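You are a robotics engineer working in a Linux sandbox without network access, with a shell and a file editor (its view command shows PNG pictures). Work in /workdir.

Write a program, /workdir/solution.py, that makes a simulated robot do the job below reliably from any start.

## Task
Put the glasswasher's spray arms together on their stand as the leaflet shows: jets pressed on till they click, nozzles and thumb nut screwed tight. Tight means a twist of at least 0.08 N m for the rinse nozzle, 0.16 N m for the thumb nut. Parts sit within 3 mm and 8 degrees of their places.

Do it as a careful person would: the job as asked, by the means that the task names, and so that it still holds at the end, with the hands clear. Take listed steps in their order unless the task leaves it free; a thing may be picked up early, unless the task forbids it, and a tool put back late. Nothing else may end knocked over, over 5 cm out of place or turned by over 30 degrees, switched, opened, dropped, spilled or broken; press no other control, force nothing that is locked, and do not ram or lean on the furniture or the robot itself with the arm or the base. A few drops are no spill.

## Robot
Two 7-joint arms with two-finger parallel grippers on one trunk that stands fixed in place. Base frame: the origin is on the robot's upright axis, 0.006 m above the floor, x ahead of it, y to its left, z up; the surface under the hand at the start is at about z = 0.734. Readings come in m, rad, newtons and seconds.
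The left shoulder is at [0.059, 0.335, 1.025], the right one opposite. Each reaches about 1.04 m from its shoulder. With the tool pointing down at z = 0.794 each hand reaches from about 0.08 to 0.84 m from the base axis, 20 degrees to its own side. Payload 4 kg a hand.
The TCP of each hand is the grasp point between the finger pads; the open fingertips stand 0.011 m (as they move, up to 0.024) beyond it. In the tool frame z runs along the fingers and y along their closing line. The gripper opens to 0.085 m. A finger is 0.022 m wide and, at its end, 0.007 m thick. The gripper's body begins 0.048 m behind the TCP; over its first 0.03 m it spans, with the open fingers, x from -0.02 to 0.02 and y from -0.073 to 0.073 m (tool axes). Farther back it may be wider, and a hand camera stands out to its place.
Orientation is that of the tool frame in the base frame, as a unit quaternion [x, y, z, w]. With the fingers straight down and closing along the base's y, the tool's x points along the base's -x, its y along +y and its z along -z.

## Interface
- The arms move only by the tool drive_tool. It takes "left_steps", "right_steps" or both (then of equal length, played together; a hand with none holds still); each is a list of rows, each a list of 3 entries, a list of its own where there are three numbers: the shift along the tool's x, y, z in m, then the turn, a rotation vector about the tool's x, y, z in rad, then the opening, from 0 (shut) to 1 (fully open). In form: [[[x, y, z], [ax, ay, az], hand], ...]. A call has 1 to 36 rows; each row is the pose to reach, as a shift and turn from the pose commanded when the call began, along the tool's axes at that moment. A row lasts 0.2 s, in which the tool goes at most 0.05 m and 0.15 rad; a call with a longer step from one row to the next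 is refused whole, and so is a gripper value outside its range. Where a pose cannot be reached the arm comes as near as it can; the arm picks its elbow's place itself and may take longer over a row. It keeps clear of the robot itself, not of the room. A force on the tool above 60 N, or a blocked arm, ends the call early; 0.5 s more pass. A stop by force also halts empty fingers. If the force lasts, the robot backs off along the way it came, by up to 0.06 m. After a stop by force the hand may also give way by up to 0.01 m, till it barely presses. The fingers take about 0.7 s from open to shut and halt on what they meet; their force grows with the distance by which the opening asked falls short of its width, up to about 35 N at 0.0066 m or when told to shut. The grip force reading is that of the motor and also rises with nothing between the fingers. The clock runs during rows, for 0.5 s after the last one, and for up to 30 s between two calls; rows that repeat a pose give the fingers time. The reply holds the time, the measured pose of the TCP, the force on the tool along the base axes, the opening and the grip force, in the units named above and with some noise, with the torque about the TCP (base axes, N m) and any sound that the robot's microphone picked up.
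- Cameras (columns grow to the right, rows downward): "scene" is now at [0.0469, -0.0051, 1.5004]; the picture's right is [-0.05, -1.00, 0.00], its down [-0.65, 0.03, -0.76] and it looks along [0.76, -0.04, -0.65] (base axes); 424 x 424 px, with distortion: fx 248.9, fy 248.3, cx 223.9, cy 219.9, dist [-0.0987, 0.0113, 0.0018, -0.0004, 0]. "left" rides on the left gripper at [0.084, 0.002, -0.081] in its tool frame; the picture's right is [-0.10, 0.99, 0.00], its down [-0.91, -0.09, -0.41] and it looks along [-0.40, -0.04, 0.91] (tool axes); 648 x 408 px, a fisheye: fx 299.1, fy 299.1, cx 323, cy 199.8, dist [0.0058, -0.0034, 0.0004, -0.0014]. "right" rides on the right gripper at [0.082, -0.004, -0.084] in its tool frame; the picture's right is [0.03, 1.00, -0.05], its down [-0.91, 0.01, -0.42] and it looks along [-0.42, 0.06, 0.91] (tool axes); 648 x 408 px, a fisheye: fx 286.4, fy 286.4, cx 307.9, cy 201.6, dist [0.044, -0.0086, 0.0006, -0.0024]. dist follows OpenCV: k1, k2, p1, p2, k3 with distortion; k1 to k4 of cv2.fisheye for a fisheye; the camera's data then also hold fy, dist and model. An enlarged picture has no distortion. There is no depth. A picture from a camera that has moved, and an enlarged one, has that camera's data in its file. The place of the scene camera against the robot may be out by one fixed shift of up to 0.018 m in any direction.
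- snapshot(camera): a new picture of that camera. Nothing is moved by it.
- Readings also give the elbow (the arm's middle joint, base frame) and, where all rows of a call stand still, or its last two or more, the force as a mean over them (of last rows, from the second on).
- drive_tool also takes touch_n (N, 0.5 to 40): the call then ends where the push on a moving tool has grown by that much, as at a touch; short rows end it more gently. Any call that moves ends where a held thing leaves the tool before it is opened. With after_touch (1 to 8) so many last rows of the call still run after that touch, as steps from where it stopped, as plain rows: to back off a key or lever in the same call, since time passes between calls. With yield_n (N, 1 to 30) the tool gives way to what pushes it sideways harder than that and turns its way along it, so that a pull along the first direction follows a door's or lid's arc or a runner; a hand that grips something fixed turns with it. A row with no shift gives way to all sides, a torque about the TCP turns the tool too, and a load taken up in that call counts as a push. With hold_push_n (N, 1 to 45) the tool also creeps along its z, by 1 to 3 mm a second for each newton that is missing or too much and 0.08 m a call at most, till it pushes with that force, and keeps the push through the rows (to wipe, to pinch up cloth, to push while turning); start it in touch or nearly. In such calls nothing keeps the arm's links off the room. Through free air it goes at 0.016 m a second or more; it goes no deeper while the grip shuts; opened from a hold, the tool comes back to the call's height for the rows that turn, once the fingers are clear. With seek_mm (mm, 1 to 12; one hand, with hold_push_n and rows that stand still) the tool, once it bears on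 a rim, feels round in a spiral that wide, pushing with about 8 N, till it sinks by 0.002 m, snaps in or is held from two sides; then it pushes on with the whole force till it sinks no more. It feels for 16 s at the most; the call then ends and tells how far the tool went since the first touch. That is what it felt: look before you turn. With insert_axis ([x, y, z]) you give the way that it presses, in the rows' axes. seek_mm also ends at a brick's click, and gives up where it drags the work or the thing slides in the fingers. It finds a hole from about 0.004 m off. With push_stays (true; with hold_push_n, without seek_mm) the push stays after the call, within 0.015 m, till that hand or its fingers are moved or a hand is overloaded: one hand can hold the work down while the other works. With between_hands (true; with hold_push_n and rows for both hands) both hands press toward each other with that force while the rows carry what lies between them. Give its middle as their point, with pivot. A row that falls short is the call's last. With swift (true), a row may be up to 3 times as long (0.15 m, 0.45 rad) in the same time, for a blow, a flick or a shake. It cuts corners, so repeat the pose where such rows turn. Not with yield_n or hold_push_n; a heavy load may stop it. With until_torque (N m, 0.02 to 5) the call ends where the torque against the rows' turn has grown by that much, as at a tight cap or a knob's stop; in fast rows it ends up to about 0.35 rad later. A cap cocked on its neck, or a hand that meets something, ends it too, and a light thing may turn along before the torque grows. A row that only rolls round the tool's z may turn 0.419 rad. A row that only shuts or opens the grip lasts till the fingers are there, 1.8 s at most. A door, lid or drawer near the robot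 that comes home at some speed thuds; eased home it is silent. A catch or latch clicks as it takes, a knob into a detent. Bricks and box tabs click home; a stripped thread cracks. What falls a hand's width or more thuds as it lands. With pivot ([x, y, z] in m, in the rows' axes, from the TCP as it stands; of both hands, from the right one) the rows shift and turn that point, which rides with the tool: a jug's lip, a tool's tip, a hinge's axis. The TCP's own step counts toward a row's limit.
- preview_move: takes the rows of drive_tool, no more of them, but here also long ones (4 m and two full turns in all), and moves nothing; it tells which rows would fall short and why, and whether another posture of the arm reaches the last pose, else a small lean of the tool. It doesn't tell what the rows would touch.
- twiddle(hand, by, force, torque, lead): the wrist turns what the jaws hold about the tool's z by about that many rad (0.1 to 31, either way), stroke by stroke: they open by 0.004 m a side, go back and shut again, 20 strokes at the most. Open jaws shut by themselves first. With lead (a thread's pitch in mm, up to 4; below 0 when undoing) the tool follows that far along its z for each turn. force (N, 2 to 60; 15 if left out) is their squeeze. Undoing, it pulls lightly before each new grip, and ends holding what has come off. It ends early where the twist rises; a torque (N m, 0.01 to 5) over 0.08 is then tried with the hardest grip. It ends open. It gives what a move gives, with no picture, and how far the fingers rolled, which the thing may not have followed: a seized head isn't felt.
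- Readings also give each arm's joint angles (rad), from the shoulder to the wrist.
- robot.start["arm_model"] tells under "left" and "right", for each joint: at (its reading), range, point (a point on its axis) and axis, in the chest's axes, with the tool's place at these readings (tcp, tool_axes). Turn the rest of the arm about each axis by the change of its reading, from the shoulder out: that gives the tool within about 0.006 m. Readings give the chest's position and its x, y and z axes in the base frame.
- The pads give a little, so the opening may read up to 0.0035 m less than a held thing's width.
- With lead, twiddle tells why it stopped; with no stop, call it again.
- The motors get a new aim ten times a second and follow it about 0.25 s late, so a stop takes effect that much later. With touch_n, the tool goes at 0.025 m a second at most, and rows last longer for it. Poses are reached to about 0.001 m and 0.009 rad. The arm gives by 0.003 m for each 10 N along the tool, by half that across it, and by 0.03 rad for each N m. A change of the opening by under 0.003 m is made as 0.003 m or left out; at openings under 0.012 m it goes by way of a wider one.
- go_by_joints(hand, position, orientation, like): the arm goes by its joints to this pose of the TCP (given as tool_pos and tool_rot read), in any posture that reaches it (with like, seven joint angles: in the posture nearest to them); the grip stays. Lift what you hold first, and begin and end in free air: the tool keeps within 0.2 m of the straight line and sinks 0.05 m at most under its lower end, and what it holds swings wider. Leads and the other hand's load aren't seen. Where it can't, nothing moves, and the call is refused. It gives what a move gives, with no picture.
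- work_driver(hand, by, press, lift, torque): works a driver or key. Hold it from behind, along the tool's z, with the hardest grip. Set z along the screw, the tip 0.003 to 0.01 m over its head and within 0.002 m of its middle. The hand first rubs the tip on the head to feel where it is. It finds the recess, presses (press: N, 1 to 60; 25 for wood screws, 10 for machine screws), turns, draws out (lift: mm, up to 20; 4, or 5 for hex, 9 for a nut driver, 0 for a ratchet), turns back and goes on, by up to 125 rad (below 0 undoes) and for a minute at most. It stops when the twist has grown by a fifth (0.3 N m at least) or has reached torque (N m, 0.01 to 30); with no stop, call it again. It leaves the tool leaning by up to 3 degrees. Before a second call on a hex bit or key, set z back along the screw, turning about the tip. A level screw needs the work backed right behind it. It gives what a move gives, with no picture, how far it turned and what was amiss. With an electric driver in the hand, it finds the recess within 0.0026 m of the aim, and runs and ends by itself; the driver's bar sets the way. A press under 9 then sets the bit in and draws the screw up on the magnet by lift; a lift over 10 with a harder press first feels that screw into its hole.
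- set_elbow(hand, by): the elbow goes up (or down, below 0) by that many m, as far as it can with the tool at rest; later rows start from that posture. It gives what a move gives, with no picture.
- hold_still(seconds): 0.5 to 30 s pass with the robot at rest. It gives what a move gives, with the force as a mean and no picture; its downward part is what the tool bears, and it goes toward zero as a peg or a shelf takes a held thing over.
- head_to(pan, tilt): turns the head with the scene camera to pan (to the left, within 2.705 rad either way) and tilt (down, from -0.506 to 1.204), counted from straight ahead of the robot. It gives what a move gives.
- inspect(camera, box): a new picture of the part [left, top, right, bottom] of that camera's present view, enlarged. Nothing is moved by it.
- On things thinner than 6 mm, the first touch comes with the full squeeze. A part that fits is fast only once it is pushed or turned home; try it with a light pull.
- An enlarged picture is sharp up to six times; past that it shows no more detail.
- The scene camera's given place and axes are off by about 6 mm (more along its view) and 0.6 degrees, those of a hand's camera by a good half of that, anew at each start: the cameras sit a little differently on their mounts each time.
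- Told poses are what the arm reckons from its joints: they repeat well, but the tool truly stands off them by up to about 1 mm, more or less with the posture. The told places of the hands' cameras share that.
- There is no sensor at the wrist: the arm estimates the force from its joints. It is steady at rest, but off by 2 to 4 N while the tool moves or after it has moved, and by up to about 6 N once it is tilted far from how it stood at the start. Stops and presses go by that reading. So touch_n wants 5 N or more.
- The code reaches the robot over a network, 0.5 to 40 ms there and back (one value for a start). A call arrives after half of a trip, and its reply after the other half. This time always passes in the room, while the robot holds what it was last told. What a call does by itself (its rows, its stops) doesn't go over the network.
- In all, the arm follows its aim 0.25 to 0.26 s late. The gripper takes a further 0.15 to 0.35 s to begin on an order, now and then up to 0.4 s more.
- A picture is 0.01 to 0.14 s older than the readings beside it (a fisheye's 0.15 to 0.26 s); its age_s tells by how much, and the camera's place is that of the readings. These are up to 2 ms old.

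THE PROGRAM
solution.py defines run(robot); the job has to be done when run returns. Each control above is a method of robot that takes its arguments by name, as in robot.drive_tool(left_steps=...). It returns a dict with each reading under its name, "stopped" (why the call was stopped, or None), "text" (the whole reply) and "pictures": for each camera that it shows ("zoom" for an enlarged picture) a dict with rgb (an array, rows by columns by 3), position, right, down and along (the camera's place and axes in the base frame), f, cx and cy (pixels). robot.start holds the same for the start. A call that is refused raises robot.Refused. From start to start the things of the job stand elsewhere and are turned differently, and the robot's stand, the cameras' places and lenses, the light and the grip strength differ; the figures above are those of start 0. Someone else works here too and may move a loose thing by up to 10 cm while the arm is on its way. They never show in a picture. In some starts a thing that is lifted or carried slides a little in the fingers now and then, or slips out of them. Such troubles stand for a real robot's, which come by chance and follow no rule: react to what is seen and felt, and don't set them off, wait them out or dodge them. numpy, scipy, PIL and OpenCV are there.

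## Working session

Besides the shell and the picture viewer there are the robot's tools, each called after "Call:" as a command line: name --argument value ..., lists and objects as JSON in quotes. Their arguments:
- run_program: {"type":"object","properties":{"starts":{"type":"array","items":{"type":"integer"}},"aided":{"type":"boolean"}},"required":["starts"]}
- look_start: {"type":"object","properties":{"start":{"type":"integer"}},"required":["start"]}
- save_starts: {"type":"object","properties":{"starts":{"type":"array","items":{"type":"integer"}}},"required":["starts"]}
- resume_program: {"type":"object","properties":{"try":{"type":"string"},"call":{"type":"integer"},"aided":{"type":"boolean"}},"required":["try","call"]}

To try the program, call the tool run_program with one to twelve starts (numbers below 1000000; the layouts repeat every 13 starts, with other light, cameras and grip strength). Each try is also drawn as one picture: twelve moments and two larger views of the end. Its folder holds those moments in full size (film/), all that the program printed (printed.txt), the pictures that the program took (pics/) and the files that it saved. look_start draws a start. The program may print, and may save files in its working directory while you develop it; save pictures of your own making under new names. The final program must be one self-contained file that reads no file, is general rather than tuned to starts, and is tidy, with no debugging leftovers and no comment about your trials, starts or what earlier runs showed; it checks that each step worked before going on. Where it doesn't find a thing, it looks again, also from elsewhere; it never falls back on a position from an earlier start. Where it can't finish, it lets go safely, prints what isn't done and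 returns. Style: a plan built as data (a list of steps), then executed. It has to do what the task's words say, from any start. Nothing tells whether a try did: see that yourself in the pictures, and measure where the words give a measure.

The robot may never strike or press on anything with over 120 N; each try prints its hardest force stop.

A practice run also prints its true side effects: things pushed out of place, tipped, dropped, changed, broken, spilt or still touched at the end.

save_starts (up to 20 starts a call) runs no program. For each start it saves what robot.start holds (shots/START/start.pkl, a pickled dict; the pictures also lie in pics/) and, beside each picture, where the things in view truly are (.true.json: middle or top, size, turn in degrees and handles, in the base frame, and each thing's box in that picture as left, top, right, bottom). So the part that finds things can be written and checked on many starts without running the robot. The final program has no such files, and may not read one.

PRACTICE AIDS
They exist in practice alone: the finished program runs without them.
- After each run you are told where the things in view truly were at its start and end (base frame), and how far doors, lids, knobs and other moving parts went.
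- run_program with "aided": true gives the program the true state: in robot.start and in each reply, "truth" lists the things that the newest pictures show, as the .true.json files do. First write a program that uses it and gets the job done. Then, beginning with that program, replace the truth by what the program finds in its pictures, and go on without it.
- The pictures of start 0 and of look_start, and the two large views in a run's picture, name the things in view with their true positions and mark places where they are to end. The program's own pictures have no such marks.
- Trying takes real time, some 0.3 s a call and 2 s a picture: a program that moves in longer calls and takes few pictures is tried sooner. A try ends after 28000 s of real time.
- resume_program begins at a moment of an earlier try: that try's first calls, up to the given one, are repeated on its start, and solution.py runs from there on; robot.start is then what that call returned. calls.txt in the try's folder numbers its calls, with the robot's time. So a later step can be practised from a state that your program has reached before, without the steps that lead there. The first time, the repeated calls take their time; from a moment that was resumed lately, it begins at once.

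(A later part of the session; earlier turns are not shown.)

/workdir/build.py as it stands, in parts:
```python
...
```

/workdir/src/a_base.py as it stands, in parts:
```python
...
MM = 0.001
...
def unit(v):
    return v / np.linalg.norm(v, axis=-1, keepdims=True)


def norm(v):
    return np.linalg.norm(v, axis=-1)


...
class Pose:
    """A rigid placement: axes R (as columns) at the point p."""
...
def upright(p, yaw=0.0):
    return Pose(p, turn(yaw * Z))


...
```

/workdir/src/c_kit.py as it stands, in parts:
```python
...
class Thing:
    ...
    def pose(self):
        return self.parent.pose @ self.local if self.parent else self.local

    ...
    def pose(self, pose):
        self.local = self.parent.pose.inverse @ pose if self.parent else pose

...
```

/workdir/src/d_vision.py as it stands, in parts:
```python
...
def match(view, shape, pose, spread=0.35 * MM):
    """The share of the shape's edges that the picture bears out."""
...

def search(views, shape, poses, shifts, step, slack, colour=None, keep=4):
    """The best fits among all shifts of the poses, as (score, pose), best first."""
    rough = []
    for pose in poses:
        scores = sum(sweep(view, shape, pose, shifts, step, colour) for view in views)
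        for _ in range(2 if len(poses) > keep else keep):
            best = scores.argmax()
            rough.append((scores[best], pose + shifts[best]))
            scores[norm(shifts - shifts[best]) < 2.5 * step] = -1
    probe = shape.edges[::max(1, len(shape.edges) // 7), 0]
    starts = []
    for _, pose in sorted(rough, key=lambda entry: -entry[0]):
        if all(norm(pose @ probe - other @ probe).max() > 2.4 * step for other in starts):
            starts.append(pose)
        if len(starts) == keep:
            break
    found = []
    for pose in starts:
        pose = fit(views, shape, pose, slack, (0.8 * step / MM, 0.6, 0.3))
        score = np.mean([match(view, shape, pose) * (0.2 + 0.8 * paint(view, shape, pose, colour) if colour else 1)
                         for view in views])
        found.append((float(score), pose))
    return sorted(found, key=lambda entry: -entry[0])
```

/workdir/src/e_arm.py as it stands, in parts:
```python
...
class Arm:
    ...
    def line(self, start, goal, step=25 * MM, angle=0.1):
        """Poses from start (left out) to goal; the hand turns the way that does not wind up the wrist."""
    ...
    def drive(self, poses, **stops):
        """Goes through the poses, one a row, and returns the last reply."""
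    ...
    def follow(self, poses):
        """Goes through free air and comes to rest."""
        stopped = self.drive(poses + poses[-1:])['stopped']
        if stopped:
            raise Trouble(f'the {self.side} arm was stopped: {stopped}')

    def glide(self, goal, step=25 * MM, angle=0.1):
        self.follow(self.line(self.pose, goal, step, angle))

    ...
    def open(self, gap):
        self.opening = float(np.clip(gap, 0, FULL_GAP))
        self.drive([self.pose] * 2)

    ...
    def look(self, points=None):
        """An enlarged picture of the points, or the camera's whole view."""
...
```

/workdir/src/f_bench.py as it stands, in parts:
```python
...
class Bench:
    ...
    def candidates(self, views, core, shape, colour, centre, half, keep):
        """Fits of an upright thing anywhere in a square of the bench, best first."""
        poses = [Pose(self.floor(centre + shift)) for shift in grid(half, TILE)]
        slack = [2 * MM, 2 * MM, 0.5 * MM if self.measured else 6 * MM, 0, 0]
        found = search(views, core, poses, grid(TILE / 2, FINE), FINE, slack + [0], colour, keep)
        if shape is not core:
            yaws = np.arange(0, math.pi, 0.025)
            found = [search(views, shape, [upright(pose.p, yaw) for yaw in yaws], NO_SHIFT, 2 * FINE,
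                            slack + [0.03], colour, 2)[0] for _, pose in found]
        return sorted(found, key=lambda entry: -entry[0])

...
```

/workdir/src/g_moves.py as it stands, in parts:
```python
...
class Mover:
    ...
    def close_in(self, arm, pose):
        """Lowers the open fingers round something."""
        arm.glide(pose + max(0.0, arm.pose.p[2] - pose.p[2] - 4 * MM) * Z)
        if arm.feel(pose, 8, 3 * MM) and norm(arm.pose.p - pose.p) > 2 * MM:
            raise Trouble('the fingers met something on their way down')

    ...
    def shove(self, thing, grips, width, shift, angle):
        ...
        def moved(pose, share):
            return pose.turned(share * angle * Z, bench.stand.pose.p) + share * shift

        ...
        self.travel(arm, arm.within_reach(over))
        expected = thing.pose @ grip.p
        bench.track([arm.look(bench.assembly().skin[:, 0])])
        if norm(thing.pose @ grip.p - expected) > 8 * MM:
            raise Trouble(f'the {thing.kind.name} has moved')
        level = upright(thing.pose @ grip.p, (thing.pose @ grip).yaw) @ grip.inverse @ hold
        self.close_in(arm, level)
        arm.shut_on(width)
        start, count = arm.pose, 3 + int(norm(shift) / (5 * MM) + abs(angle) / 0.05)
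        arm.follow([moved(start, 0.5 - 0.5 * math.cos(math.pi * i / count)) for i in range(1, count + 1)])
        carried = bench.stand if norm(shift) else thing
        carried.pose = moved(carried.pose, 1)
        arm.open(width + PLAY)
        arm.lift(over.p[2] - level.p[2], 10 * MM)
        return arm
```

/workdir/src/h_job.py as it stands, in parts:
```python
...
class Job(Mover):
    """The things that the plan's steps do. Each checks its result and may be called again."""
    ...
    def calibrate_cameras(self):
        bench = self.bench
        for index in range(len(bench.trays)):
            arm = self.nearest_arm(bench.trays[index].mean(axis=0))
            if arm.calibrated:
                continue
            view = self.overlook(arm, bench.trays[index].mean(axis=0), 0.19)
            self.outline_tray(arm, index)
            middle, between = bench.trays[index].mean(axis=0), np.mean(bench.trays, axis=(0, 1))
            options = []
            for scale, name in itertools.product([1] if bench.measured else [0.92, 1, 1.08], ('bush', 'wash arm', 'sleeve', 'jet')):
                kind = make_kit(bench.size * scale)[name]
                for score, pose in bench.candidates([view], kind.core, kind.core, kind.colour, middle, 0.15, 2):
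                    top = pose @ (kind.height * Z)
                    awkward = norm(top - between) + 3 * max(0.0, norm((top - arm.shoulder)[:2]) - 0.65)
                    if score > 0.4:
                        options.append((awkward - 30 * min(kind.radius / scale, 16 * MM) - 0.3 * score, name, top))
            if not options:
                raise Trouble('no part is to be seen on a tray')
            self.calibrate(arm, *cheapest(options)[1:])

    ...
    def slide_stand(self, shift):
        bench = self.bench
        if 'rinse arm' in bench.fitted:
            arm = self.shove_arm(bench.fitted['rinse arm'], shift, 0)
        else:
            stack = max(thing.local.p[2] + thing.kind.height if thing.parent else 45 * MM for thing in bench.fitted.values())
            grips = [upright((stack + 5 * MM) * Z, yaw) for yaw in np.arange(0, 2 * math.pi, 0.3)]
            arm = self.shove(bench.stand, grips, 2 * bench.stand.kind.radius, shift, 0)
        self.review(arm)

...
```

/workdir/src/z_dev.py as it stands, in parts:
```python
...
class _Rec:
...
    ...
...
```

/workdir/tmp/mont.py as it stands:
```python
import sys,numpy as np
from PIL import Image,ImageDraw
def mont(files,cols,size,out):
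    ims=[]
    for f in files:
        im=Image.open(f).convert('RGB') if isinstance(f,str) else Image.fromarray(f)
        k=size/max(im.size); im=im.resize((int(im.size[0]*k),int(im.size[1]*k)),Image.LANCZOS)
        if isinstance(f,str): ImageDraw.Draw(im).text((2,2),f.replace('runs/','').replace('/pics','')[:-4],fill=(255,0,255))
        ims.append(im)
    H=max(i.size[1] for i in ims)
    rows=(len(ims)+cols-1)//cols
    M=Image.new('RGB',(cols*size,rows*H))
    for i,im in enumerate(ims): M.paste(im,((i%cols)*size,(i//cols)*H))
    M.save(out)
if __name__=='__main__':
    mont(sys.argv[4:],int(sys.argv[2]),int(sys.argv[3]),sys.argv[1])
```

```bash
            self.travel(arm, self.viewpoint(arm, pose_at(point), point, views))
            marks = bench.assembly().skin[:, 0] if wide else point + 30 * MM * spokes(8)
            if part:
                view = arm.look(np.vstack([marks, part.middle + (part.kind.radius + 12 * MM) * spokes(8)]))
                bench.check_held(part, view)
                views.append(view.behind(part.kind.shape.at(part.pose)))
            else:
                views.append(arm.look(marks))
            bench.track(views)
        return views

    def lower_on(self, arm, seat, yaw):
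        """Lines the held part up over its seat and lowers it on, as far as the hand has room to."""
        bench, part, parent = self.bench, arm.held, self.bench.fitted[seat.on]
        length = (seat.tip - seat.z) * bench.size

        def pose_at(point):
            return upright(point, bench.stand.pose.yaw + yaw) @ part.local.inverse

        for _ in range(3):
            views = self.study(arm, lambda: bench.point(seat, seat.tip), pose_at)
            tip = bench.sight(parent, bench.point(seat, seat.tip), views)
            mouth = pose_at(tip)
            self.carry(arm, mouth + 12 * MM * Z)
            arm.glide(mouth + 6 * MM * Z)
            arm.glide(mouth + 2.5 * MM * Z)
            if parent is bench.stand:
                lowest_tip = tip[2]
                end = self.clear_of(mouth + (MM - length) * Z, finger_shape(arm.gap + PLAY) + arm.wrist, bench.obstacles(part), 1.5 * MM)
            else:
                lowest_tip = parent.pose.p[2] + (seat.tip - ARM_SAG * abs(seat.x)) * bench.size
                end = mouth + (lowest_tip - tip[2] - length - 8 * MM) * Z
            arm.feel(end)
            if lowest_tip - part.pose.p[2] > seat.engaged * bench.size:
                return
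            arm.lift(mouth.p[2] + 10 * MM - arm.pose.p[2], 4 * MM)
        raise Trouble(f'the {part.kind.name} does not go on')

    def leave(self, arm, seat):
        """Lets go of a part on its seat and sees that it sits there."""
        bench, part, parent = self.bench, arm.held, self.bench.fitted[seat.on]
        rest = max(0.0, (seat.tip - seat.z - 2 * seat.engaged) if seat.pitch else 0.0)
        self.let_go(arm, parent, parent.pose @ upright(np.array([seat.x, 0, seat.z + rest]) * bench.size, part.pose.yaw - parent.pose.yaw))
        bench.loose.remove(part)
        bench.fitted[seat.name], part.seat = part, seat
        top = max(bench.point(seat, seat.tip)[2], part.pose.p[2] + part.kind.height)
        arm.lift(top + 34 * MM - arm.pose.p[2], 10 * MM)
        self.travel(arm, self.viewpoint(arm, arm.pose, part.pose @ (part.kind.height * Z), [], 0.4))
        views = [arm.look(bench.assembly().skin[:, 0])]
        bench.track(views)
        height = bench.height_on(seat, views, (seat.tip - seat.z) * bench.size)
        if height is None or height > rest * bench.size + 3 * MM:
            raise Trouble(f'the {part.kind.name} is not seen on its seat')
        self.true_up(0.08)

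    def put_on(self, seat):
        """Puts a part on the spindle, or loosely on its thread."""
        if seat.name not in self.bench.fitted:
            arm, yaw = self.fetch(seat)
            self.lower_on(arm, seat, yaw)
            self.leave(arm, seat)

    def click_on(self, seat):
        """Presses a jet on to its peg till it clicks."""
        if seat.name in self.bench.fitted:
            return
        arm, yaw = self.fetch(seat)
        self.lower_on(arm, seat, yaw)
        for _ in range(14):
            if 'snap' in str(self.link.readings.get('heard')):
                self.leave(arm, seat)
                return
            arm.drive([arm.pose + -1.5 * MM * Z, arm.pose + -3 * MM * Z])
        raise Trouble('the jet does not click')

    def screw_tight(self, seat):
        """Turns a nozzle or the nut down its thread till it withstands the torque."""
        bench, part = self.bench, self.bench.fitted[seat.name]
        width, height = 2 * part.kind.radius, part.kind.height
        hold, obstacles = grip_pose(width, 0, 4 * MM), bench.obstacles(part)
        best = cheapest((self.cost(arm, upright(part.pose.p, arm.bearing(part.pose.p) + twist) @ hold, arm.body(width + PLAY), obstacles, 20 * MM)
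                         + 0.3 * arm.parked, arm, arm.bearing(part.pose.p) + twist)
                        for arm in self.arms if arm.calibrated for twist in TWISTS)
        if not best:
            raise Trouble(f'no hand can stand upright over the {part.kind.name}')
        _, arm, yaw = best

        def pose_at(top):
            return upright(top - height * Z, yaw) @ hold

        arm.open(width + PLAY)
        views = self.study(arm, lambda: part.pose @ (height * Z), pose_at)
        pose = pose_at(bench.sight(part, part.pose @ (height * Z), views))
        self.carry(arm, pose + (height + 2 * MM) * Z)
        self.close_in(arm, pose)
        turned = 0.0
        for _ in range(14):
            reply = self.link.call('twiddle', hand=arm.side, by=2 * math.pi, force=15, torque=seat.torque, lead=seat.pitch)
            rolled, tight = float(reply['fingers rolled']), 'torque' in str(reply['stopped'])
            turned += rolled
            if tight and rolled < 0.3:
                break
            arm.glide(pose + -min(turned / (2 * math.pi) * seat.pitch * MM, part.local.p[2] - seat.z * bench.size) * Z)
        else:
            raise Trouble(f'the {part.kind.name} does not get tight')
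        part.local = upright(np.array([seat.x, 0, seat.z]) * bench.size)
        arm.open(width + PLAY)
        arm.lift(height + 12 * MM, 8 * MM)
        self.review(arm)
        self.true_up(0.08)

    def withdraw(self):
        for arm in self.arms:
            self.park(arm)

    def recover(self):
        raise RuntimeError('no recovery yet')


E
cat > src/i_plan.py <<'E'
# ---------------------------------------------------------------- the plan

Seat = namedtuple('Seat', 'name kind on x z tip engaged yaw pitch torque', defaults=(0.0, 0.0, 0.0))
Step = namedtuple('Step', 'words action arguments', defaults=((),))

LOWER_BUSH = Seat('lower bush', 'bush', 'stand', 0, 20, SPINDLE_TIP, 40)
WASH_ARM = Seat('wash arm', 'wash arm', 'stand', 0, 34, SPINDLE_TIP, 40)
JETS = [Seat(f'jet {i + 1}', 'jet', 'wash arm', x, PEG_FOOT, PEG_TIP, 3.5) for i, x in enumerate(PEGS)]
SLEEVE = Seat('sleeve', 'sleeve', 'stand', 0, 58, SPINDLE_TIP, 40)
RINSE_ARM = Seat('rinse arm', 'rinse arm', 'stand', 0, 88, SPINDLE_TIP, 25, math.pi / 2)
NOZZLES = [Seat(f'nozzle {i + 1}', 'nozzle', 'rinse arm', x, STUD_FOOT, STUD_TIP, 2.5, pitch=1.0, torque=0.15)
           for i, x in enumerate(STUDS)]
UPPER_BUSH = Seat('upper bush', 'bush', 'stand', 0, 108, SPINDLE_TIP, 20)
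NUT = Seat('thumb nut', 'nut', 'stand', 0, 124, SPINDLE_TIP, 2, pitch=1.25, torque=0.25)

PLAN = [
    Step('find the trays', Job.find_trays),
    Step('calibrate the hand cameras', Job.calibrate_cameras),
    Step('find the parts', Job.find_parts),
    Step('find the stand', Job.find_stand),
    Step('draw the stand within reach', Job.draw_stand_near),
    *[Step(f'put on the {seat.name}', Job.put_on, (seat,)) for seat in (LOWER_BUSH, WASH_ARM)],
    *[Step(f'click on {seat.name}', Job.click_on, (seat,)) for seat in JETS],
    *[Step(f'put on the {seat.name}', Job.put_on, (seat,)) for seat in (SLEEVE, RINSE_ARM)],
    *[Step(f'put on {seat.name}', Job.put_on, (seat,)) for seat in NOZZLES],
    *[Step(f'screw {seat.name} tight', Job.screw_tight, (seat,)) for seat in NOZZLES],
    *[Step(f'put on the {seat.name}', Job.put_on, (seat,)) for seat in (UPPER_BUSH, NUT)],
    Step('screw the thumb nut tight', Job.screw_tight, (NUT,)),
    Step('slide the stand back', Job.return_stand),
    Step('set the arms as the leaflet shows', Job.true_up),
]
ATTEMPTS = 5


def carry_out(job, step):
    """Does one step, with a fresh start after each trouble; tells whether it got done."""
    for _ in range(ATTEMPTS):
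        try:
            step.action(job, *step.arguments)
            return True
        except Trouble as trouble:
            print(f'{step.words}: {trouble}')
            job.recover()
    return False


def run(robot):
    job = Job(robot)
    left = list(itertools.dropwhile(lambda step: carry_out(job, step), PLAN))
    job.withdraw()
    print('Not done: ' + '; '.join(step.words for step in left) if left else 'The spray arms are assembled.')
E
cat > src/z_dev.py <<'E'


# ================= development harness =================
import builtins as _b, pickle as _pk, time as _tm, traceback as _tb, sys as _sys, base64 as _b64, zlib as _zl
np.set_printoptions(precision=4,suppress=True,linewidth=200)
_D=dict(n=0,truth={},rec=[],log=None,job=None,t=0,fresh=[])
_NAMES={'stand':'spindle stand','bush':'bearing bush','sleeve':'spacer sleeve','nut':'thumb nut','jet':'wash jet','nozzle':'rinse nozzle','wash arm':'wash arm','rinse arm':'rinse arm'}
def _log(*a):
    if _D['log']: _b.print(*a,file=_D['log'],flush=True)
def print(*a):
    _log('!!',*a); _b.print(*a)
def _r(v,k=1,n=1): return '['+' '.join(f'{x*k:.{n}f}' for x in np.ravel(v))+']'
class _Rec:
    def __init__(s,robot): s._r=robot; s.start=robot.start; s.Refused=robot.Refused; s._keep('start',{},robot.start)
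    def _keep(s,name,kw,r):
        e={k:v for k,v in r.items() if k not in('pictures','text')}
        e['pictures']={c:{k:(v if k!='rgb' else None) for k,v in p.items()} for c,p in (r.get('pictures') or {}).items()}
        _D['rec'].append((name,kw,e))
        if r.get('truth'): _D['fresh']=r['truth']
    def __getattr__(s,name):
        def f(**kw):
            _D['n']+=1
            try: r=getattr(s._r,name)(**kw)
            except s.Refused as e:
                _log(f' #{_D["n"]} {name} REFUSED {e}'); _D['rec'].append((name,kw,str(e))); raise
            s._keep(name,kw,r)
            if 't' in r:
                _D['t']=r['t']; h=kw.get('hand') or ('left' if 'left_steps' in kw else 'right')
                opt={k:v for k,v in kw.items() if k not in('left_steps','right_steps','hand','position','orientation','like')}
                ex={k:r[k] for k in('heard','fingers rolled','strokes') if r.get(k) is not None}
                q=r[h+'_joint angles']
                _log(f' #{_D["n"]} {name[:5]} {h[0]} n={len(kw.get(h+"_steps",[]))} t={r["t"]:.0f} p={_r(r[h+"_tool_pos"],1000)} F={_r(r[h+"_contact_force"],1,0)} gap={r[h+"_finger_gap"]*1000:.1f} q3={q[2]:.2f} q4={q[3]:.2f} q7={q[6]:.1f}',opt or '',ex or '',str(r['stopped'] or '')[:90])
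            else: _log(f' #{_D["n"]} {name}',kw.get('box',''))
            return r
        return f
def _vs(thing):
    c=[t for t in _D['fresh'] if t['name']==_NAMES[thing.kind.name]]
    if not c: return ''
    h={'wash arm':27/24,'rinse arm':22/20}.get(thing.kind.name,1)*thing.kind.height
    m=thing.pose@(h/2*Z); t=min(c,key=lambda t:norm(np.array(t['centre'])-m))
    y='' if thing.kind.round else f' yaw {np.degrees(wrap(thing.pose.yaw-np.radians(t["yaw"]),np.pi)):.1f}'
    return f'{thing.kind.name} err{_r(m-t["centre"],1000)}{y} tilt {np.degrees(np.arccos(min(1,thing.pose.R[2,2]))):.1f}/{t["tilt"]}'
def _after(cls,name,fn):
    old=getattr(cls,name)
    def new(self,*a,**k):
        r=old(self,*a,**k); _log('   ',name,fn(self,r,*a)); return r
    setattr(cls,name,new)
_search=search
def search(*a,**k):
    r=_search(*a,**k); who=_sys._getframe(1).f_code.co_name
    if who not in('candidates','<listcomp>'): _log('      search',who,_r([s for s,_ in r],1,2))
    return r
_after(Bench,'candidates',lambda s,r,v,core,shape,col,*a:f'{col} r={norm(core.edges[:,0,:2]).max()*1000:.0f} '+' '.join(f'{x:.2f}' for x,_ in r))
_after(Bench,'take_stock',lambda s,r,*a:'; '.join(_vs(t) or t.kind.name for t in s.loose))
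_after(Bench,'check_loose',lambda s,r,p,*a:_vs(p))
_held=Bench.check_held
def _ch(s,p,v,*a):
    l=p.local; r=_held(s,p,v,*a); d=l.inverse@p.local
    _log('    check_held',f'{match(v,p.kind.shape,p.pose):.2f} d{_r(d@(p.kind.height/2*Z)-p.kind.height/2*Z,1000)} r{_r(np.degrees(turn_vector(d.R)))}',_vs(p)); return r
Bench.check_held=_ch
_after(Bench,'track',lambda s,r,*a:f'{_r(s.stand.pose.p,1000)} {np.degrees(s.stand.pose.yaw):.1f} '+'; '.join((f'rel {np.degrees(wrap(t.local.yaw,np.pi)):.1f} ' if t.parent else '')+_vs(t) for t in s.fitted.values() if not t.kind.round))
_after(Bench,'find_stand',lambda s,r,*a:r and _vs(s.stand))
_after(Bench,'sight',lambda s,r,t,p,*a:f'{_r(r,1000)} moved {_r(r-p,1000)}')
_after(Bench,'height_on',lambda s,r,seat,*a:(None if r is None else round(r*1000,1),_vs(s.fitted[seat.name]) if seat.name in s.fitted else ''))
_after(Mover,'calibrate',lambda s,r,arm,name,*a:f'{arm.side} {name} {_r(arm.mount.R@arm.mount_error.p,1000)} {_r(np.degrees(turn_vector(arm.mount_error.R)),1,2)} size {s.bench.size*1000:.4f} table {s.bench.table:.4f}')
_after(Mover,'choose_grasp',lambda s,r,*a:f'{r[0].side} lean {math.acos(min(1,-(r[1]@r[2]).R[2,2])):.2f} twist {r[0].twist(r[1]@r[2]):.2f}->{r[0].twist(r[3]@r[2]):.2f} stretch {r[0].stretch(r[1]@r[2]):.3f}->{r[0].stretch(r[3]@r[2]):.3f}')
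_after(Job,'outline_tray',lambda s,r,arm,i:f'{_r(s.bench.trays[i].mean(0),1000,0)} {_r(norm(np.diff(s.bench.trays[i],axis=0))[:2],1000,0)}')
def _state(job):
    b=job.bench; P=lambda p:p and (p.p,p.R)
    names={id(t):n for n,t in b.fitted.items()}
    return dict(arms=[(P(a.mount_error),a.calibrated,a.opening,a.parked,a.rest,a.joint_points,a.joint_axes,P(a.rest_pose),P(a.mount)) for a in job.arms],ahead=job.ahead,
        bench=(b.table,b.size,b.measured,b.trays,P(b.stand_began)),loose=[(t.kind.name,P(t.pose)) for t in b.loose],
        fitted=[(n,t.kind.name,P(t.local),names.get(id(t.parent))) for n,t in b.fitted.items()])
def _restore(job,s):
    b=job.bench; Q=lambda p:p and Pose(*p); job.ahead=s['ahead']
    for a,v in zip(job.arms,s['arms']):
        a.mount_error,a.calibrated,a.opening,a.parked,a.rest,a.joint_points,a.joint_axes,a.rest_pose,a.mount=Q(v[0]),*v[1:7],Q(v[7]),Q(v[8])
    b.table,b.size,b.measured,b.trays,p=s['bench']; b.stand_began=Q(p); b.kit=make_kit(b.size)
    b.loose=[Thing(b.kit[k],Q(p)) for k,p in s['loose']]
    seats={x.name:x for st in PLAN for x in st.arguments if isinstance(x,Seat)}
    for n,k,p,par in s['fitted']:
        t=b.fitted[n]=Thing(b.kit[k],Q(p)); t.parent=b.fitted.get(par); t.seat=seats.get(n)
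_carry=carry_out
def carry_out(job,step):
    i=PLAN.index(step)
    if _RESUME and i<_RESUME[0]: return True
    if _RESUME and i==_RESUME[0]: _restore(job,_pk.loads(_zl.decompress(_b64.b64decode(_RESUME[1]))))
    if _STOP is not None and i>=_STOP: raise KeyboardInterrupt
    _D['job']=job; _D.setdefault('states',{})[i]=(_D['n'],_state(job))
    _log(f'== {i} {step.words}  (call {_D["n"]}, t {_D["t"]:.0f}, cpu {_tm.process_time():.0f}, wall {_tm.time()-_D["t0"]:.0f})')
    return _carry(job,step)
_run=run
def run(robot,save=True):
    _D['log']=_D['log'] or open('log.txt','w'); _D['t0']=_tm.time()
    try: _run(_Rec(robot))
    except KeyboardInterrupt: pass
    except Exception: _log(_tb.format_exc()); _b.print(_tb.format_exc()[-300:])
    _log(f'== end (call {_D["n"]}, t {_D["t"]:.0f}, cpu {_tm.process_time():.0f}, wall {_tm.time()-_D["t0"]:.0f})')
    if save: _pk.dump(dict(rec=_D['rec'],states=_D.get('states'),resume=_RESUME),open('rec.pkl','wb'))
E
cat > build.py <<'E'
#!/usr/bin/env python3
"""build.py [final] [stop=N] [resume=RUN:STEP] [extra=file]"""
import glob,sys,pickle,base64,zlib
a=dict(x.split('=') if '=' in x else (x,1) for x in sys.argv[1:])
s=''.join(open(f).read() for f in sorted(glob.glob('/workdir/src/[a-y]_*.py')))
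if 'final' not in a:
    res=None
    if 'resume' in a:
        run,step=a['resume'].split(':'); d=glob.glob(f'/workdir/runs/{run}*')[0]; n,st=pickle.load(open(d+'/rec.pkl','rb'))['states'][int(step)]
        res=(int(step),base64.b64encode(zlib.compress(pickle.dumps(st))).decode()); print('resume',d,'own call',n)
    s+=open('/workdir/src/z_dev.py').read()+f"_STOP={a.get('stop')}\n_RESUME={res!r}\n"
    if 'extra' in a: s+=open(a['extra']).read()
open('/workdir/solution.py','w').write(s); compile(s,'solution.py','exec'); print(len(s.split('\n')),'lines')
E
chmod +x build.py; mv src/exlib.py tmp/; ./build.py
cat > tmp/t6.py <<'E'
exec(open('tmp/dev.py').read())
import json
for n in list(range(20))+list(range(21,34)):
    S=pickle.load(open(f'shots/{n}/start.pkl','rb')); p=S['pictures']['scene']; v=View(p,camera_pose(p))
    o=tray_outlines([v],0.74,0.4*heading(S['head pan, tilt'][0]),0.75)
    print(n,np.round(S['head pan, tilt'],2),[(x.mean(0)[:2].round(2).tolist(),norm(np.diff(x,axis=0))[:2].round(2).tolist()) for x in o])
E
python3 tmp/t6.py
```

```text
1666 lines
0 [-0.05  0.7 ] [([0.74, 0.28], [0.35, 0.26]), ([0.68, -0.41], [0.35, 0.26])]
1 [-0.11  0.81] [([0.73, 0.25], [0.33, 0.27]), ([0.71, -0.4], [0.27, 0.32])]
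2 [-0.01  0.82] [([0.72, 0.22], [0.35, 0.29]), ([0.78, -0.3], [0.29, 0.35])]
3 [-0.19  0.7 ] [([0.73, 0.2], [0.29, 0.35]), ([0.72, -0.4], [0.29, 0.35])]
4 [0.03 0.98] [([0.68, 0.33], [0.25, 0.34]), ([0.73, -0.32], [0.34, 0.25])]
5 [0.02 0.7 ] [([0.74, -0.31], [0.34, 0.29]), ([0.73, 0.34], [0.28, 0.33])]
6 [-0.16  0.87] [([0.72, -0.39], [0.36, 0.29]), ([0.76, 0.23], [0.37, 0.29])]
7 [-0.07  0.84] [([0.71, 0.24], [0.27, 0.33]), ([0.74, -0.37], [0.27, 0.32])]
8 [-0.66  0.79] [([0.4, -0.69], [0.33, 0.28]), ([0.82, -0.21], [0.34, 0.28])]
9 [-0.66  0.79] [([0.38, -0.66], [0.32, 0.19]), ([0.82, -0.23], [0.32, 0.29]), ([0.99, -0.66], [0.16, 0.25])]
10 [-0.59  0.82] [([0.39, -0.7], [0.34, 0.27]), ([0.83, -0.2], [0.33, 0.26])]
11 [-0.14  0.88] [([0.75, 0.18], [0.33, 0.3]), ([0.67, -0.44], [0.29, 0.33])]
12 [-0.16  0.84] [([0.74, 0.13], [0.29, 0.35]), ([0.67, -0.42], [0.35, 0.29])]
13 [-0.11  0.86] [([0.7, -0.41], [0.36, 0.26]), ([0.76, 0.27], [0.37, 0.26])]
14 [-0.11  0.84] [([0.73, 0.24], [0.32, 0.26]), ([0.71, -0.41], [0.27, 0.32])]
15 [-0.    0.82] [([0.7, 0.22], [0.35, 0.29]), ([0.76, -0.3], [0.29, 0.35])]
16 [-0.15  0.66] [([0.74, 0.21], [0.29, 0.36]), ([0.72, -0.39], [0.29, 0.35])]
17 [0.03 0.94] [([0.68, 0.3], [0.25, 0.35]), ([0.73, -0.36], [0.35, 0.26])]
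18 [-0.02  0.84] [([0.7, -0.32], [0.34, 0.29]), ([0.71, 0.32], [0.29, 0.35])]
19 [-0.1   0.63] [([0.74, 0.22], [0.36, 0.28]), ([0.7, -0.39], [0.36, 0.28])]
21 [-0.61  0.82] [([0.41, -0.66], [0.33, 0.22]), ([0.82, -0.21], [0.33, 0.28])]
22 [-0.63  0.82] [([0.36, -0.69], [0.33, 0.27]), ([0.83, -0.23], [0.33, 0.29]), ([0.99, -0.66], [0.25, 0.16])]
23 [-0.59  0.8 ] [([0.39, -0.7], [0.32, 0.26]), ([0.84, -0.2], [0.32, 0.26])]
24 [-0.12  1.01] [([0.74, 0.17], [0.32, 0.29]), ([0.67, -0.45], [0.29, 0.32])]
25 [-0.14  0.84] [([0.75, 0.16], [0.29, 0.35]), ([0.69, -0.4], [0.36, 0.3])]
26 [-0.07  0.93] [([0.76, 0.29], [0.37, 0.26]), ([0.69, -0.41], [0.37, 0.26])]
27 [-0.09  0.75] [([0.74, 0.25], [0.33, 0.27]), ([0.72, -0.4], [0.26, 0.32])]
28 [-0.15  0.97] [([0.71, 0.23], [0.36, 0.3]), ([0.77, -0.29], [0.3, 0.35])]
29 [-0.18  0.88] [([0.74, 0.21], [0.3, 0.37]), ([0.72, -0.39], [0.3, 0.36])]
30 [0.   0.83] [([0.67, 0.32], [0.25, 0.35]), ([0.72, -0.33], [0.34, 0.25])]
31 [-0.03  0.73] [([0.74, -0.34], [0.34, 0.29]), ([0.75, 0.32], [0.29, 0.34])]
32 [-0.09  0.73] [([0.77, 0.22], [0.37, 0.29]), ([0.74, -0.41], [0.38, 0.29])]
33 [-0.12  0.92] [([0.7, 0.21], [0.26, 0.32]), ([0.72, -0.39], [0.26, 0.31])]
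```

Call:
run_program --starts '[0]' --aided true

```text
start 0: the program ran to its end; ended at 151 s after 77 calls; force stops 0; side effects: the hand isn't clear of spray stand; picture: runs/018_start0/film.png
truly, at the start (base frame, m): spindle stand middle [0.729, -0.067, 0.806], turned -69.0 degrees; bearing bush middle [0.573, -0.329, 0.745], turned -89.0 degrees; wash arm middle [0.743, 0.354, 0.752], turned -10.0 degrees; spacer sleeve middle [0.744, -0.363, 0.754], turned 157.0 degrees; rinse arm middle [0.677, -0.484, 0.749], turned -16.0 degrees; bearing bush middle [0.548, -0.384, 0.745], turned 11.0 degrees; wash jet middle [0.791, 0.259, 0.747], turned 75.0 degrees; wash jet middle [0.689, 0.273, 0.747], turned -137.0 degrees; wash jet middle [0.675, 0.203, 0.747], turned 87.0 degrees; wash jet middle [0.776, 0.178, 0.747], turned 176.0 degrees; rinse nozzle middle [0.655, -0.345, 0.749], turned 145.0 degrees; rinse nozzle middle [0.632, -0.388, 0.749], turned -6.0 degrees; thumb nut middle [0.718, -0.422, 0.748], turned -159.0 degrees; parts tray middle [0.673, -0.405, 0.741], turned -95.0 degrees; parts tray middle [0.736, 0.269, 0.741], turned -93.0 degrees
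truly, at the end (base frame, m): spindle stand middle [0.661, -0.077, 0.806], turned -66.0 degrees; bearing bush middle [0.573, -0.329, 0.745], turned -89.0 degrees; wash arm middle [0.743, 0.354, 0.752], turned -10.0 degrees; spacer sleeve middle [0.744, -0.363, 0.754], turned 157.0 degrees; rinse arm middle [0.677, -0.484, 0.749], turned -16.0 degrees; bearing bush middle [0.548, -0.384, 0.745], turned 11.0 degrees; wash jet middle [0.791, 0.259, 0.747], turned 75.0 degrees; wash jet middle [0.689, 0.273, 0.747], turned -137.0 degrees; wash jet middle [0.675, 0.203, 0.747], turned 87.0 degrees; wash jet middle [0.776, 0.178, 0.747], turned 176.0 degrees; rinse nozzle middle [0.655, -0.345, 0.749], turned 145.0 degrees; rinse nozzle middle [0.632, -0.388, 0.749], turned -6.0 degrees; thumb nut middle [0.718, -0.422, 0.748], turned -159.0 degrees; parts tray middle [0.673, -0.405, 0.741], turned -95.0 degrees; parts tray middle [0.736, 0.269, 0.741], turned -93.0 degrees; glasswasher arm set leaflet middle [1.012, -0.305, 0.866], turned -102.0 degrees
draw the stand within reach: the right arm was stopped: stopped in row 20 (right hand): the held thing left the tool; the commanded pose is now the measured one
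       ~~~~~~~~~^^^^^^^^^^^
  File "solution.py", line 1655, in carry_out
    return _carry(job,step)
  File "solution.py", line 1556, in carry_out
    job.recover()
    ~~~~~~~~~~~^^
  File "solution.py", line 1511, in recover
    raise RuntimeError('no recovery yet')
RuntimeError: no recovery yet
```

```bash
cd /workdir && cat tmp/last.sh; cut -c1-420 $(sh tmp/last.sh)/log.txt | grep -v "^ #" | head -120
```

```text
#!/bin/bash
ls -d /workdir/runs/* | tail -1
== 0 find the trays  (call 0, t 0, cpu 0, wall 0)
== 1 calibrate the hand cameras  (call 4, t 16, cpu 1, wall 9)
    outline_tray [735 267 755] [339 248]
    candidates white r=15 0.20 0.17
    candidates blue r=23 0.28 0.27
    candidates black r=12 0.08 0.00
    candidates yellow r=8 0.62 0.43
    candidates white r=16 0.19 0.12
    candidates blue r=25 0.79 0.78
    candidates black r=13 0.08 0.00
    candidates yellow r=9 0.68 0.61
    candidates white r=17 0.15 0.13
    candidates blue r=27 0.79 0.79
    candidates black r=14 0.06 0.00
    candidates yellow r=10 0.69 0.62
      search calibrate [0.97 0.97 0.97 0.97]
      search calibrate [0.94 0.94 0.94 0.94]
      search calibrate [0.89 0.89 0.89 0.89]
      search calibrate [0.97 0.97 0.97 0.97]
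      search calibrate [0.94 0.94 0.94 0.94]
      search calibrate [0.96 0.95 0.95 0.95]
      search calibrate [0.97 0.97 0.97 0.97]
      search calibrate [0.98 0.98 0.98 0.98]
    calibrate left jet [0.6 -3.8 2.9] [0.14 0.24 0.02] size 1.0672 table 0.7337
    outline_tray [673 -402 749] [339 248]
    candidates white r=17 0.79 0.79
    candidates blue r=27 0.02 0.01
    candidates black r=13 0.78 0.35
    candidates yellow r=10 0.43 0.37
      search calibrate [0.90 0.89 0.89 0.88]
      search calibrate [0.90 0.90 0.90 0.90]
      search calibrate [0.87 0.87 0.87 0.87]
      search calibrate [0.85 0.79 0.77 0.76]
      search calibrate [0.93 0.93 0.93 0.93]
      search calibrate [0.91 0.90 0.90 0.88]
      search calibrate [0.79 0.77 0.76 0.76]
    calibrate right bush [3.8 2.2 0.1] [-0.23 0.11 -0.01] size 1.0672 table 0.7337
== 2 find the parts  (call 58, t 109, cpu 6, wall 76)
    outline_tray [673 -405 749] [340 247]
    candidates blue r=27 0.03 0.03 0.02 0.02
    candidates steel r=19 0.52 0.14 0.14 0.13
    candidates white r=17 0.77 0.74 0.30 0.26 0.22
    candidates black r=13 0.80 0.36 0.14 0.00
    candidates black r=18 0.69 0.38 0.32 0.26
    candidates yellow r=10 0.49 0.34 0.31 0.26 0.20 0.09 0.00
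    candidates brass r=11 0.79 0.75 0.29 0.27 0.14
    take_stock sleeve err[0.9 0.9 -0.4] tilt 0.0/0; nozzle err[0.4 0.6 -0.3] tilt 0.0/0; bush err[0.2 0.5 0.5] tilt 0.0/0; nozzle err[0.0 1.0 -0.3] tilt 0.0/0; bush err[-0.1 1.1 0.6] tilt 0.0/0; nut err[0.2 0.7 0.1] tilt 0.0/0; rinse arm err[-0.4 0.2 0.4] yaw -0.1 tilt 0.0/0
    outline_tray [737 269 749] [342 250]
    candidates blue r=27 0.55 0.55 0.09 0.06
    candidates yellow r=10 0.69 0.67 0.67 0.67 0.63 0.63 0.15
    take_stock sleeve err[0.9 0.9 -0.4] tilt 0.0/0; nozzle err[0.4 0.6 -0.3] tilt 0.0/0; bush err[0.2 0.5 0.5] tilt 0.0/0; nozzle err[0.0 1.0 -0.3] tilt 0.0/0; bush err[-0.1 1.1 0.6] tilt 0.0/0; nut err[0.2 0.7 0.1] tilt 0.0/0; rinse arm err[-0.4 0.2 0.4] yaw -0.1 tilt 0.0/0; jet err[-0.1 -0.4 0.4] tilt 0.0/0; jet err[0.5 -0.1 0.5] tilt 0.0/0; jet err[-0.2 -0.2 0.4] tilt 0.0/0; jet err[0.5 -0.4 0.5] tilt 0.0/0; wash 
== 3 find the stand  (call 66, t 122, cpu 11, wall 90)
    candidates None r=22 0.71 0.71 0.10 0.09 0.08
    find_stand stand err[-0.3 0.6 0.6] yaw 0.2 tilt 0.0/0
== 4 draw the stand within reach  (call 70, t 130, cpu 12, wall 96)
      search track [0.66 0.66]
    track [728.1 -66.1 734.2] 110.9 stand err[-0.9 0.9 0.7] yaw -0.1 tilt 0.0/0
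!! draw the stand within reach: the right arm was stopped: stopped in row 20 (right hand): the held thing left the tool; the commanded pose is now the measured one
Traceback (most recent call last):
  File "solution.py", line 1552, in carry_out
    step.action(job, *step.arguments)
    ~~~~~~~~~~~^^^^^^^^^^^^^^^^^^^^^^
  File "solution.py", line 1347, in draw_stand_near
    self.slide_stand(cheapest(options)[1])
    ~~~~~~~~~~~~~~~~^^^^^^^^^^^^^^^^^^^^^^
  File "solution.py", line 1323, in slide_stand
    arm = self.shove(bench.stand, grips, 2 * bench.stand.kind.radius, shift, 0)
  File "solution.py", line 1207, in shove
    arm.follow([moved(start, 0.5 - 0.5 * math.cos(math.pi * i / count)) for i in range(1, count + 1)])
    ~~~~~~~~~~^^^^^^^^^^^^^^^^^^^^^^^^^^^^^^^^^^^^^^^^^^^^^^^^^^^^^^^^^^^^^^^^^^^^^^^^^^^^^^^^^^^^^^^^
  File "solution.py", line 718, in follow
    raise Trouble(f'the {self.side} arm was stopped: {stopped}')
<run_path>.Trouble: the right arm was stopped: stopped in row 20 (right hand): the held thing left the tool; the commanded pose is now the measured one

During handling of the above exception, another exception occurred:

Traceback (most recent call last):
  File "solution.py", line 1659, in run
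    try: _run(_Rec(robot))
         ~~~~^^^^^^^^^^^^^
  File "solution.py", line 1562, in run
    left = list(itertools.dropwhile(lambda step: carry_out(job, step), PLAN))
  File "solution.py", line 1562, in <lambda>
    left = list(itertools.dropwhile(lambda step: carry_out(job, step), PLAN))
                                                 ~~~~~~~~~^^^^^^^^^^^
  File "solution.py", line 1655, in carry_out
    return _carry(job,step)
  File "solution.py", line 1556, in carry_out
    job.recover()
    ~~~~~~~~~~~^^
  File "solution.py", line 1511, in recover
    raise RuntimeError('no recovery yet')
RuntimeError: no recovery yet

== end (call 77, t 150, cpu 13, wall 111)
```

```bash
cd /workdir && grep "^ #7[0-9]" runs/018_start0/log.txt; ls runs/018_start0/film; python3 tmp/mont.py tmp/a.png 2 640 $(ls runs/018_start0/film/* | tail -2)
```

```text
 #70 inspect [153, 11, 427, 285]
 #71 drive r n=2 t=133 p=[647.9 -93.6 1022.1] F=[-1 0 1] gap=26.7 q3=0.13 q4=1.09 q7=0.1   
 #72 drive r n=12 t=136 p=[721.4 -71.4 920.4] F=[-0 1 3] gap=26.7 q3=0.03 q4=1.36 q7=0.2   
 #73 inspect [196, 156, 384, 344]
 #74 drive r n=2 t=137 p=[720.3 -68.5 916.6] F=[-0 1 3] gap=26.7 q3=0.04 q4=1.37 q7=0.2   
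 #75 drive r n=36 t=145 p=[721.0 -69.8 810.8] F=[-1 0 3] gap=26.7 q3=-0.01 q4=1.45 q7=0.2 {'touch_n': 8}  
 #76 drive r n=2 t=146 p=[721.2 -70.2 811.0] F=[0 -1 3] gap=14.9 q3=-0.02 q4=1.45 q7=0.2   
 #77 drive r n=32 t=150 p=[622.5 -91.0 810.6] F=[-0 -1 3] gap=0.0 q3=-0.06 q4=1.83 q7=0.2   stopped in row 20 (right hand): the held thing left the tool; the commanded pose is now th
00_0s.png
01_8s.png
02_16s.png
03_31s.png
04_46s.png
05_59s.png
06_78s.png
07_93s.png
08_104s.png
09_120s.png
10_136s.png
11_151s.png
```

View /workdir/tmp/a.png

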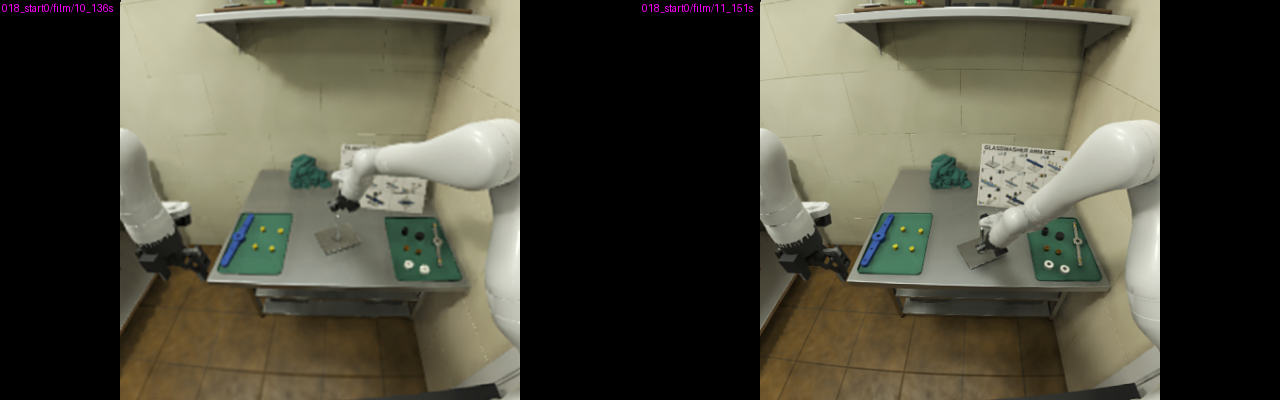

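```bash
cd /workdir && cat > tmp/x.py <<'E'
def _tr(arm,*names):
    arm.look()
    for t in _D['fresh']:
        if t['name'] in names: _log('      T',t['name'],t['centre'],t['yaw'],t['tilt'],t['foot_top_z'])
def _run(robot):
    job=Job(robot); arm=job.arms[0]; arm.opening=0
    d=unit(np.array([-0.0987,-0.0208,0]))
    for i in range(6):
        arm.drive(arm.line(arm.pose,arm.pose+0.02*d,0.005)); _tr(arm,'spindle stand')
E
./build.py extra=tmp/x.py
```

```text
1675 lines
```

Call:
resume_program --try "018_start0" --call 76 --aided true

```text
start 0: the program ran to its end; ended at 155 s after 14 calls; force stops 0; side effects: spray stand is still touched; picture: runs/019_start0/film.png
truly, at the start (base frame, m): spindle stand middle [0.729, -0.067, 0.806], turned -69.0 degrees; bearing bush middle [0.573, -0.329, 0.745], turned -89.0 degrees; wash arm middle [0.743, 0.354, 0.752], turned -10.0 degrees; spacer sleeve middle [0.744, -0.363, 0.754], turned 157.0 degrees; rinse arm middle [0.677, -0.484, 0.749], turned -16.0 degrees; bearing bush middle [0.548, -0.384, 0.745], turned 11.0 degrees; wash jet middle [0.791, 0.259, 0.747], turned 75.0 degrees; wash jet middle [0.689, 0.273, 0.747], turned -137.0 degrees; wash jet middle [0.675, 0.203, 0.747], turned 87.0 degrees; wash jet middle [0.776, 0.178, 0.747], turned 176.0 degrees; rinse nozzle middle [0.655, -0.345, 0.749], turned 145.0 degrees; rinse nozzle middle [0.632, -0.388, 0.749], turned -6.0 degrees; thumb nut middle [0.718, -0.422, 0.748], turned -159.0 degrees; parts tray middle [0.673, -0.405, 0.741], turned -95.0 degrees; parts tray middle [0.736, 0.269, 0.741], turned -93.0 degrees
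truly, at the end (base frame, m): spindle stand middle [0.623, -0.087, 0.806], turned -69.0 degrees; bearing bush middle [0.573, -0.329, 0.745], turned -89.0 degrees; wash arm middle [0.743, 0.354, 0.752], turned -10.0 degrees; spacer sleeve middle [0.744, -0.363, 0.754], turned 157.0 degrees; rinse arm middle [0.677, -0.484, 0.749], turned -16.0 degrees; bearing bush middle [0.548, -0.384, 0.745], turned 11.0 degrees; wash jet middle [0.791, 0.259, 0.747], turned 75.0 degrees; wash jet middle [0.689, 0.273, 0.747], turned -137.0 degrees; wash jet middle [0.675, 0.203, 0.747], turned 87.0 degrees; wash jet middle [0.776, 0.178, 0.747], turned 176.0 degrees; rinse nozzle middle [0.655, -0.345, 0.749], turned 145.0 degrees; rinse nozzle middle [0.632, -0.388, 0.749], turned -6.0 degrees; thumb nut middle [0.718, -0.422, 0.748], turned -159.0 degrees; parts tray middle [0.673, -0.405, 0.741], turned -95.0 degrees; parts tray middle [0.736, 0.269, 0.741], turned -93.0 degrees; glasswasher arm set leaflet middle [1.012, -0.305, 0.866], turned -102.0 degrees
```

```bash
cd /workdir && grep -v snapshot $(sh tmp/last.sh)/log.txt | cut -c1-150
```

```text
 #3 drive r n=5 t=148 p=[706.3 -73.9 810.0] F=[11 3 3] gap=14.9 q3=-0.03 q4=1.52 q7=0.3   
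      T spindle stand [0.716, -0.07, 0.806] -69.0 0 [0.734, 0.878]
 #5 drive r n=5 t=149 p=[685.9 -78.5 809.1] F=[10 1 3] gap=14.9 q3=-0.03 q4=1.61 q7=0.2   
      T spindle stand [0.697, -0.073, 0.806] -69.0 0 [0.734, 0.878]
 #7 drive r n=5 t=151 p=[666.1 -82.8 808.4] F=[9 1 2] gap=14.9 q3=-0.04 q4=1.68 q7=0.2   
      T spindle stand [0.679, -0.077, 0.806] -69.0 0 [0.734, 0.878]
 #9 drive r n=5 t=152 p=[645.9 -86.6 807.7] F=[8 1 2] gap=14.9 q3=-0.04 q4=1.76 q7=0.2   
      T spindle stand [0.66, -0.08, 0.806] -69.0 0 [0.734, 0.878]
 #11 drive r n=5 t=154 p=[626.0 -90.4 807.3] F=[8 0 -0] gap=14.9 q3=-0.05 q4=1.83 q7=0.2   
      T spindle stand [0.642, -0.083, 0.806] -69.0 0 [0.734, 0.878]
 #13 drive r n=5 t=155 p=[606.3 -94.5 807.0] F=[8 -0 1] gap=14.9 q3=-0.05 q4=1.89 q7=0.2   
      T spindle stand [0.623, -0.087, 0.806] -69.0 0 [0.734, 0.878]
== end (call 14, t 155, cpu 1, wall 16)
```

```bash
cd /workdir && cat > tmp/ed.py <<'E'
def ed(f,*pairs):
    f='/workdir/src/'+f; s=open(f).read()
    for a,b in zip(pairs[::2],pairs[1::2]):
        assert s.count(a)==1,(f,s.count(a),a); s=s.replace(a,b)
    open(f,'w').write(s)
def fn(f,name,new):
    """replace a def (any indent) by new text"""
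    import re
    f='/workdir/src/'+f; L=open(f).read().split('\n')
    i=[k for k,l in enumerate(L) if re.match(r'\s*def '+name+r'\(',l)]; assert len(i)==1,(name,i); i=i[0]
    ind=len(L[i])-len(L[i].lstrip()); j=i+1
    while j<len(L) and (not L[j].strip() or len(L[j])-len(L[j].lstrip())>ind): j+=1
    while not L[j-1].strip(): j-=1
    L[i:j]=new.strip('\n').split('\n') if new.strip() else []
    if not new.strip():
        while i<len(L) and not L[i].strip() and not L[i-1].strip() and (ind or not L[i-2].strip()): del L[i]
    open(f,'w').write('\n'.join(L))
E
cat > tmp/lg.sh <<'E'
#!/bin/bash
# lg.sh [run prefix] from-step to-step [all]
d=$(ls -d /workdir/runs/$1* | tail -1)
awk -v a=$2 -v b=${3:-99} '/^== /{s=($2=="end")?s:$2} s>=a&&s<=b' $d/log.txt | if [ -z "$4" ]; then grep -v "^ #[0-9]* \(drive\|go_by\|inspect\|snapshot\)[^{]*$"; else cat; fi | sed 's/stopped in row/stop/; s/(\(left\|right\) hand)//; s/the force on the tool changed by as much as was asked.*/touch/; s/  */ /g' | cut -c1-200
E
chmod +x tmp/lg.sh; python3 - <<'E'
exec(open('/workdir/tmp/ed.py').read())
ed('g_moves.py','''        start, count = arm.pose, 3 + int(norm(shift) / (5 * MM) + abs(angle) / 0.05)
        arm.follow([moved(start, 0.5 - 0.5 * math.cos(math.pi * i / count)) for i in range(1, count + 1)])
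''','''        start, count = arm.pose, 4 + int(norm(shift) / (4 * MM) + abs(angle) / 0.05)
        arm.drive([moved(start, i / count) for i in range(1, count + 1)])
''','''        arm.glide(pose + max(0.0, arm.pose.p[2] - pose.p[2] - 4 * MM) * Z)
''','''        height = arm.pose.p[2] - pose.p[2]
        arm.follow(arm.line(arm.pose, pose + height * Z) + [pose + (height - 4 * MM) * Z])
''')
ed('h_job.py',"grips = [upright((stack + 5 * MM) * Z, yaw) for","grips = [upright((stack + 5 * MM) * Z, yaw) @ Pose(10 * MM * X) for",
"30 * min(kind.radius / scale, 16 * MM)","60 * min(kind.radius / scale, 16 * MM)")
ed('d_vision.py','''        if all(norm(pose @ probe - other @ probe).max() > 2.4 * step for other in starts):''','''        if all(norm(pose @ probe - other @ probe).max() > max(apart, 2.4 * step) for other in starts):''',
'''slack, colour=None, keep=4):
    """The best fits among all shifts of the poses, as (score, pose), best first."""''','''slack, colour=None, keep=4, apart=0.0):
    """The best fits among all shifts of the poses, begun that far apart, as (score, pose), best first."""''',
"for _ in range(2 if len(poses) > keep else keep):","for _ in range(3 if len(poses) > keep else keep):",
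"scores[norm(shifts - shifts[best]) < 2.5 * step] = -1","scores[norm(shifts - shifts[best]) < max(apart, 2.5 * step)] = -1")
ed('f_bench.py',"FINE, slack + [0], colour, keep)","FINE, slack + [0], colour, keep, 10 * MM)")
ed('z_dev.py',"'; '.join(_vs(t) or t.kind.name for t in s.loose)","' '.join((_vs(t) or t.kind.name).split(' tilt')[0].replace(' err','') for t in s.loose)",
"except Exception: _log(_tb.format_exc()); _b.print(_tb.format_exc()[-300:])","except Exception: _log(_tb.format_exc()[-700:]); _b.print('CRASH')")
E
./build.py resume=018:4
```

```text
resume /workdir/runs/018_start0 own call 70
1667 lines
```

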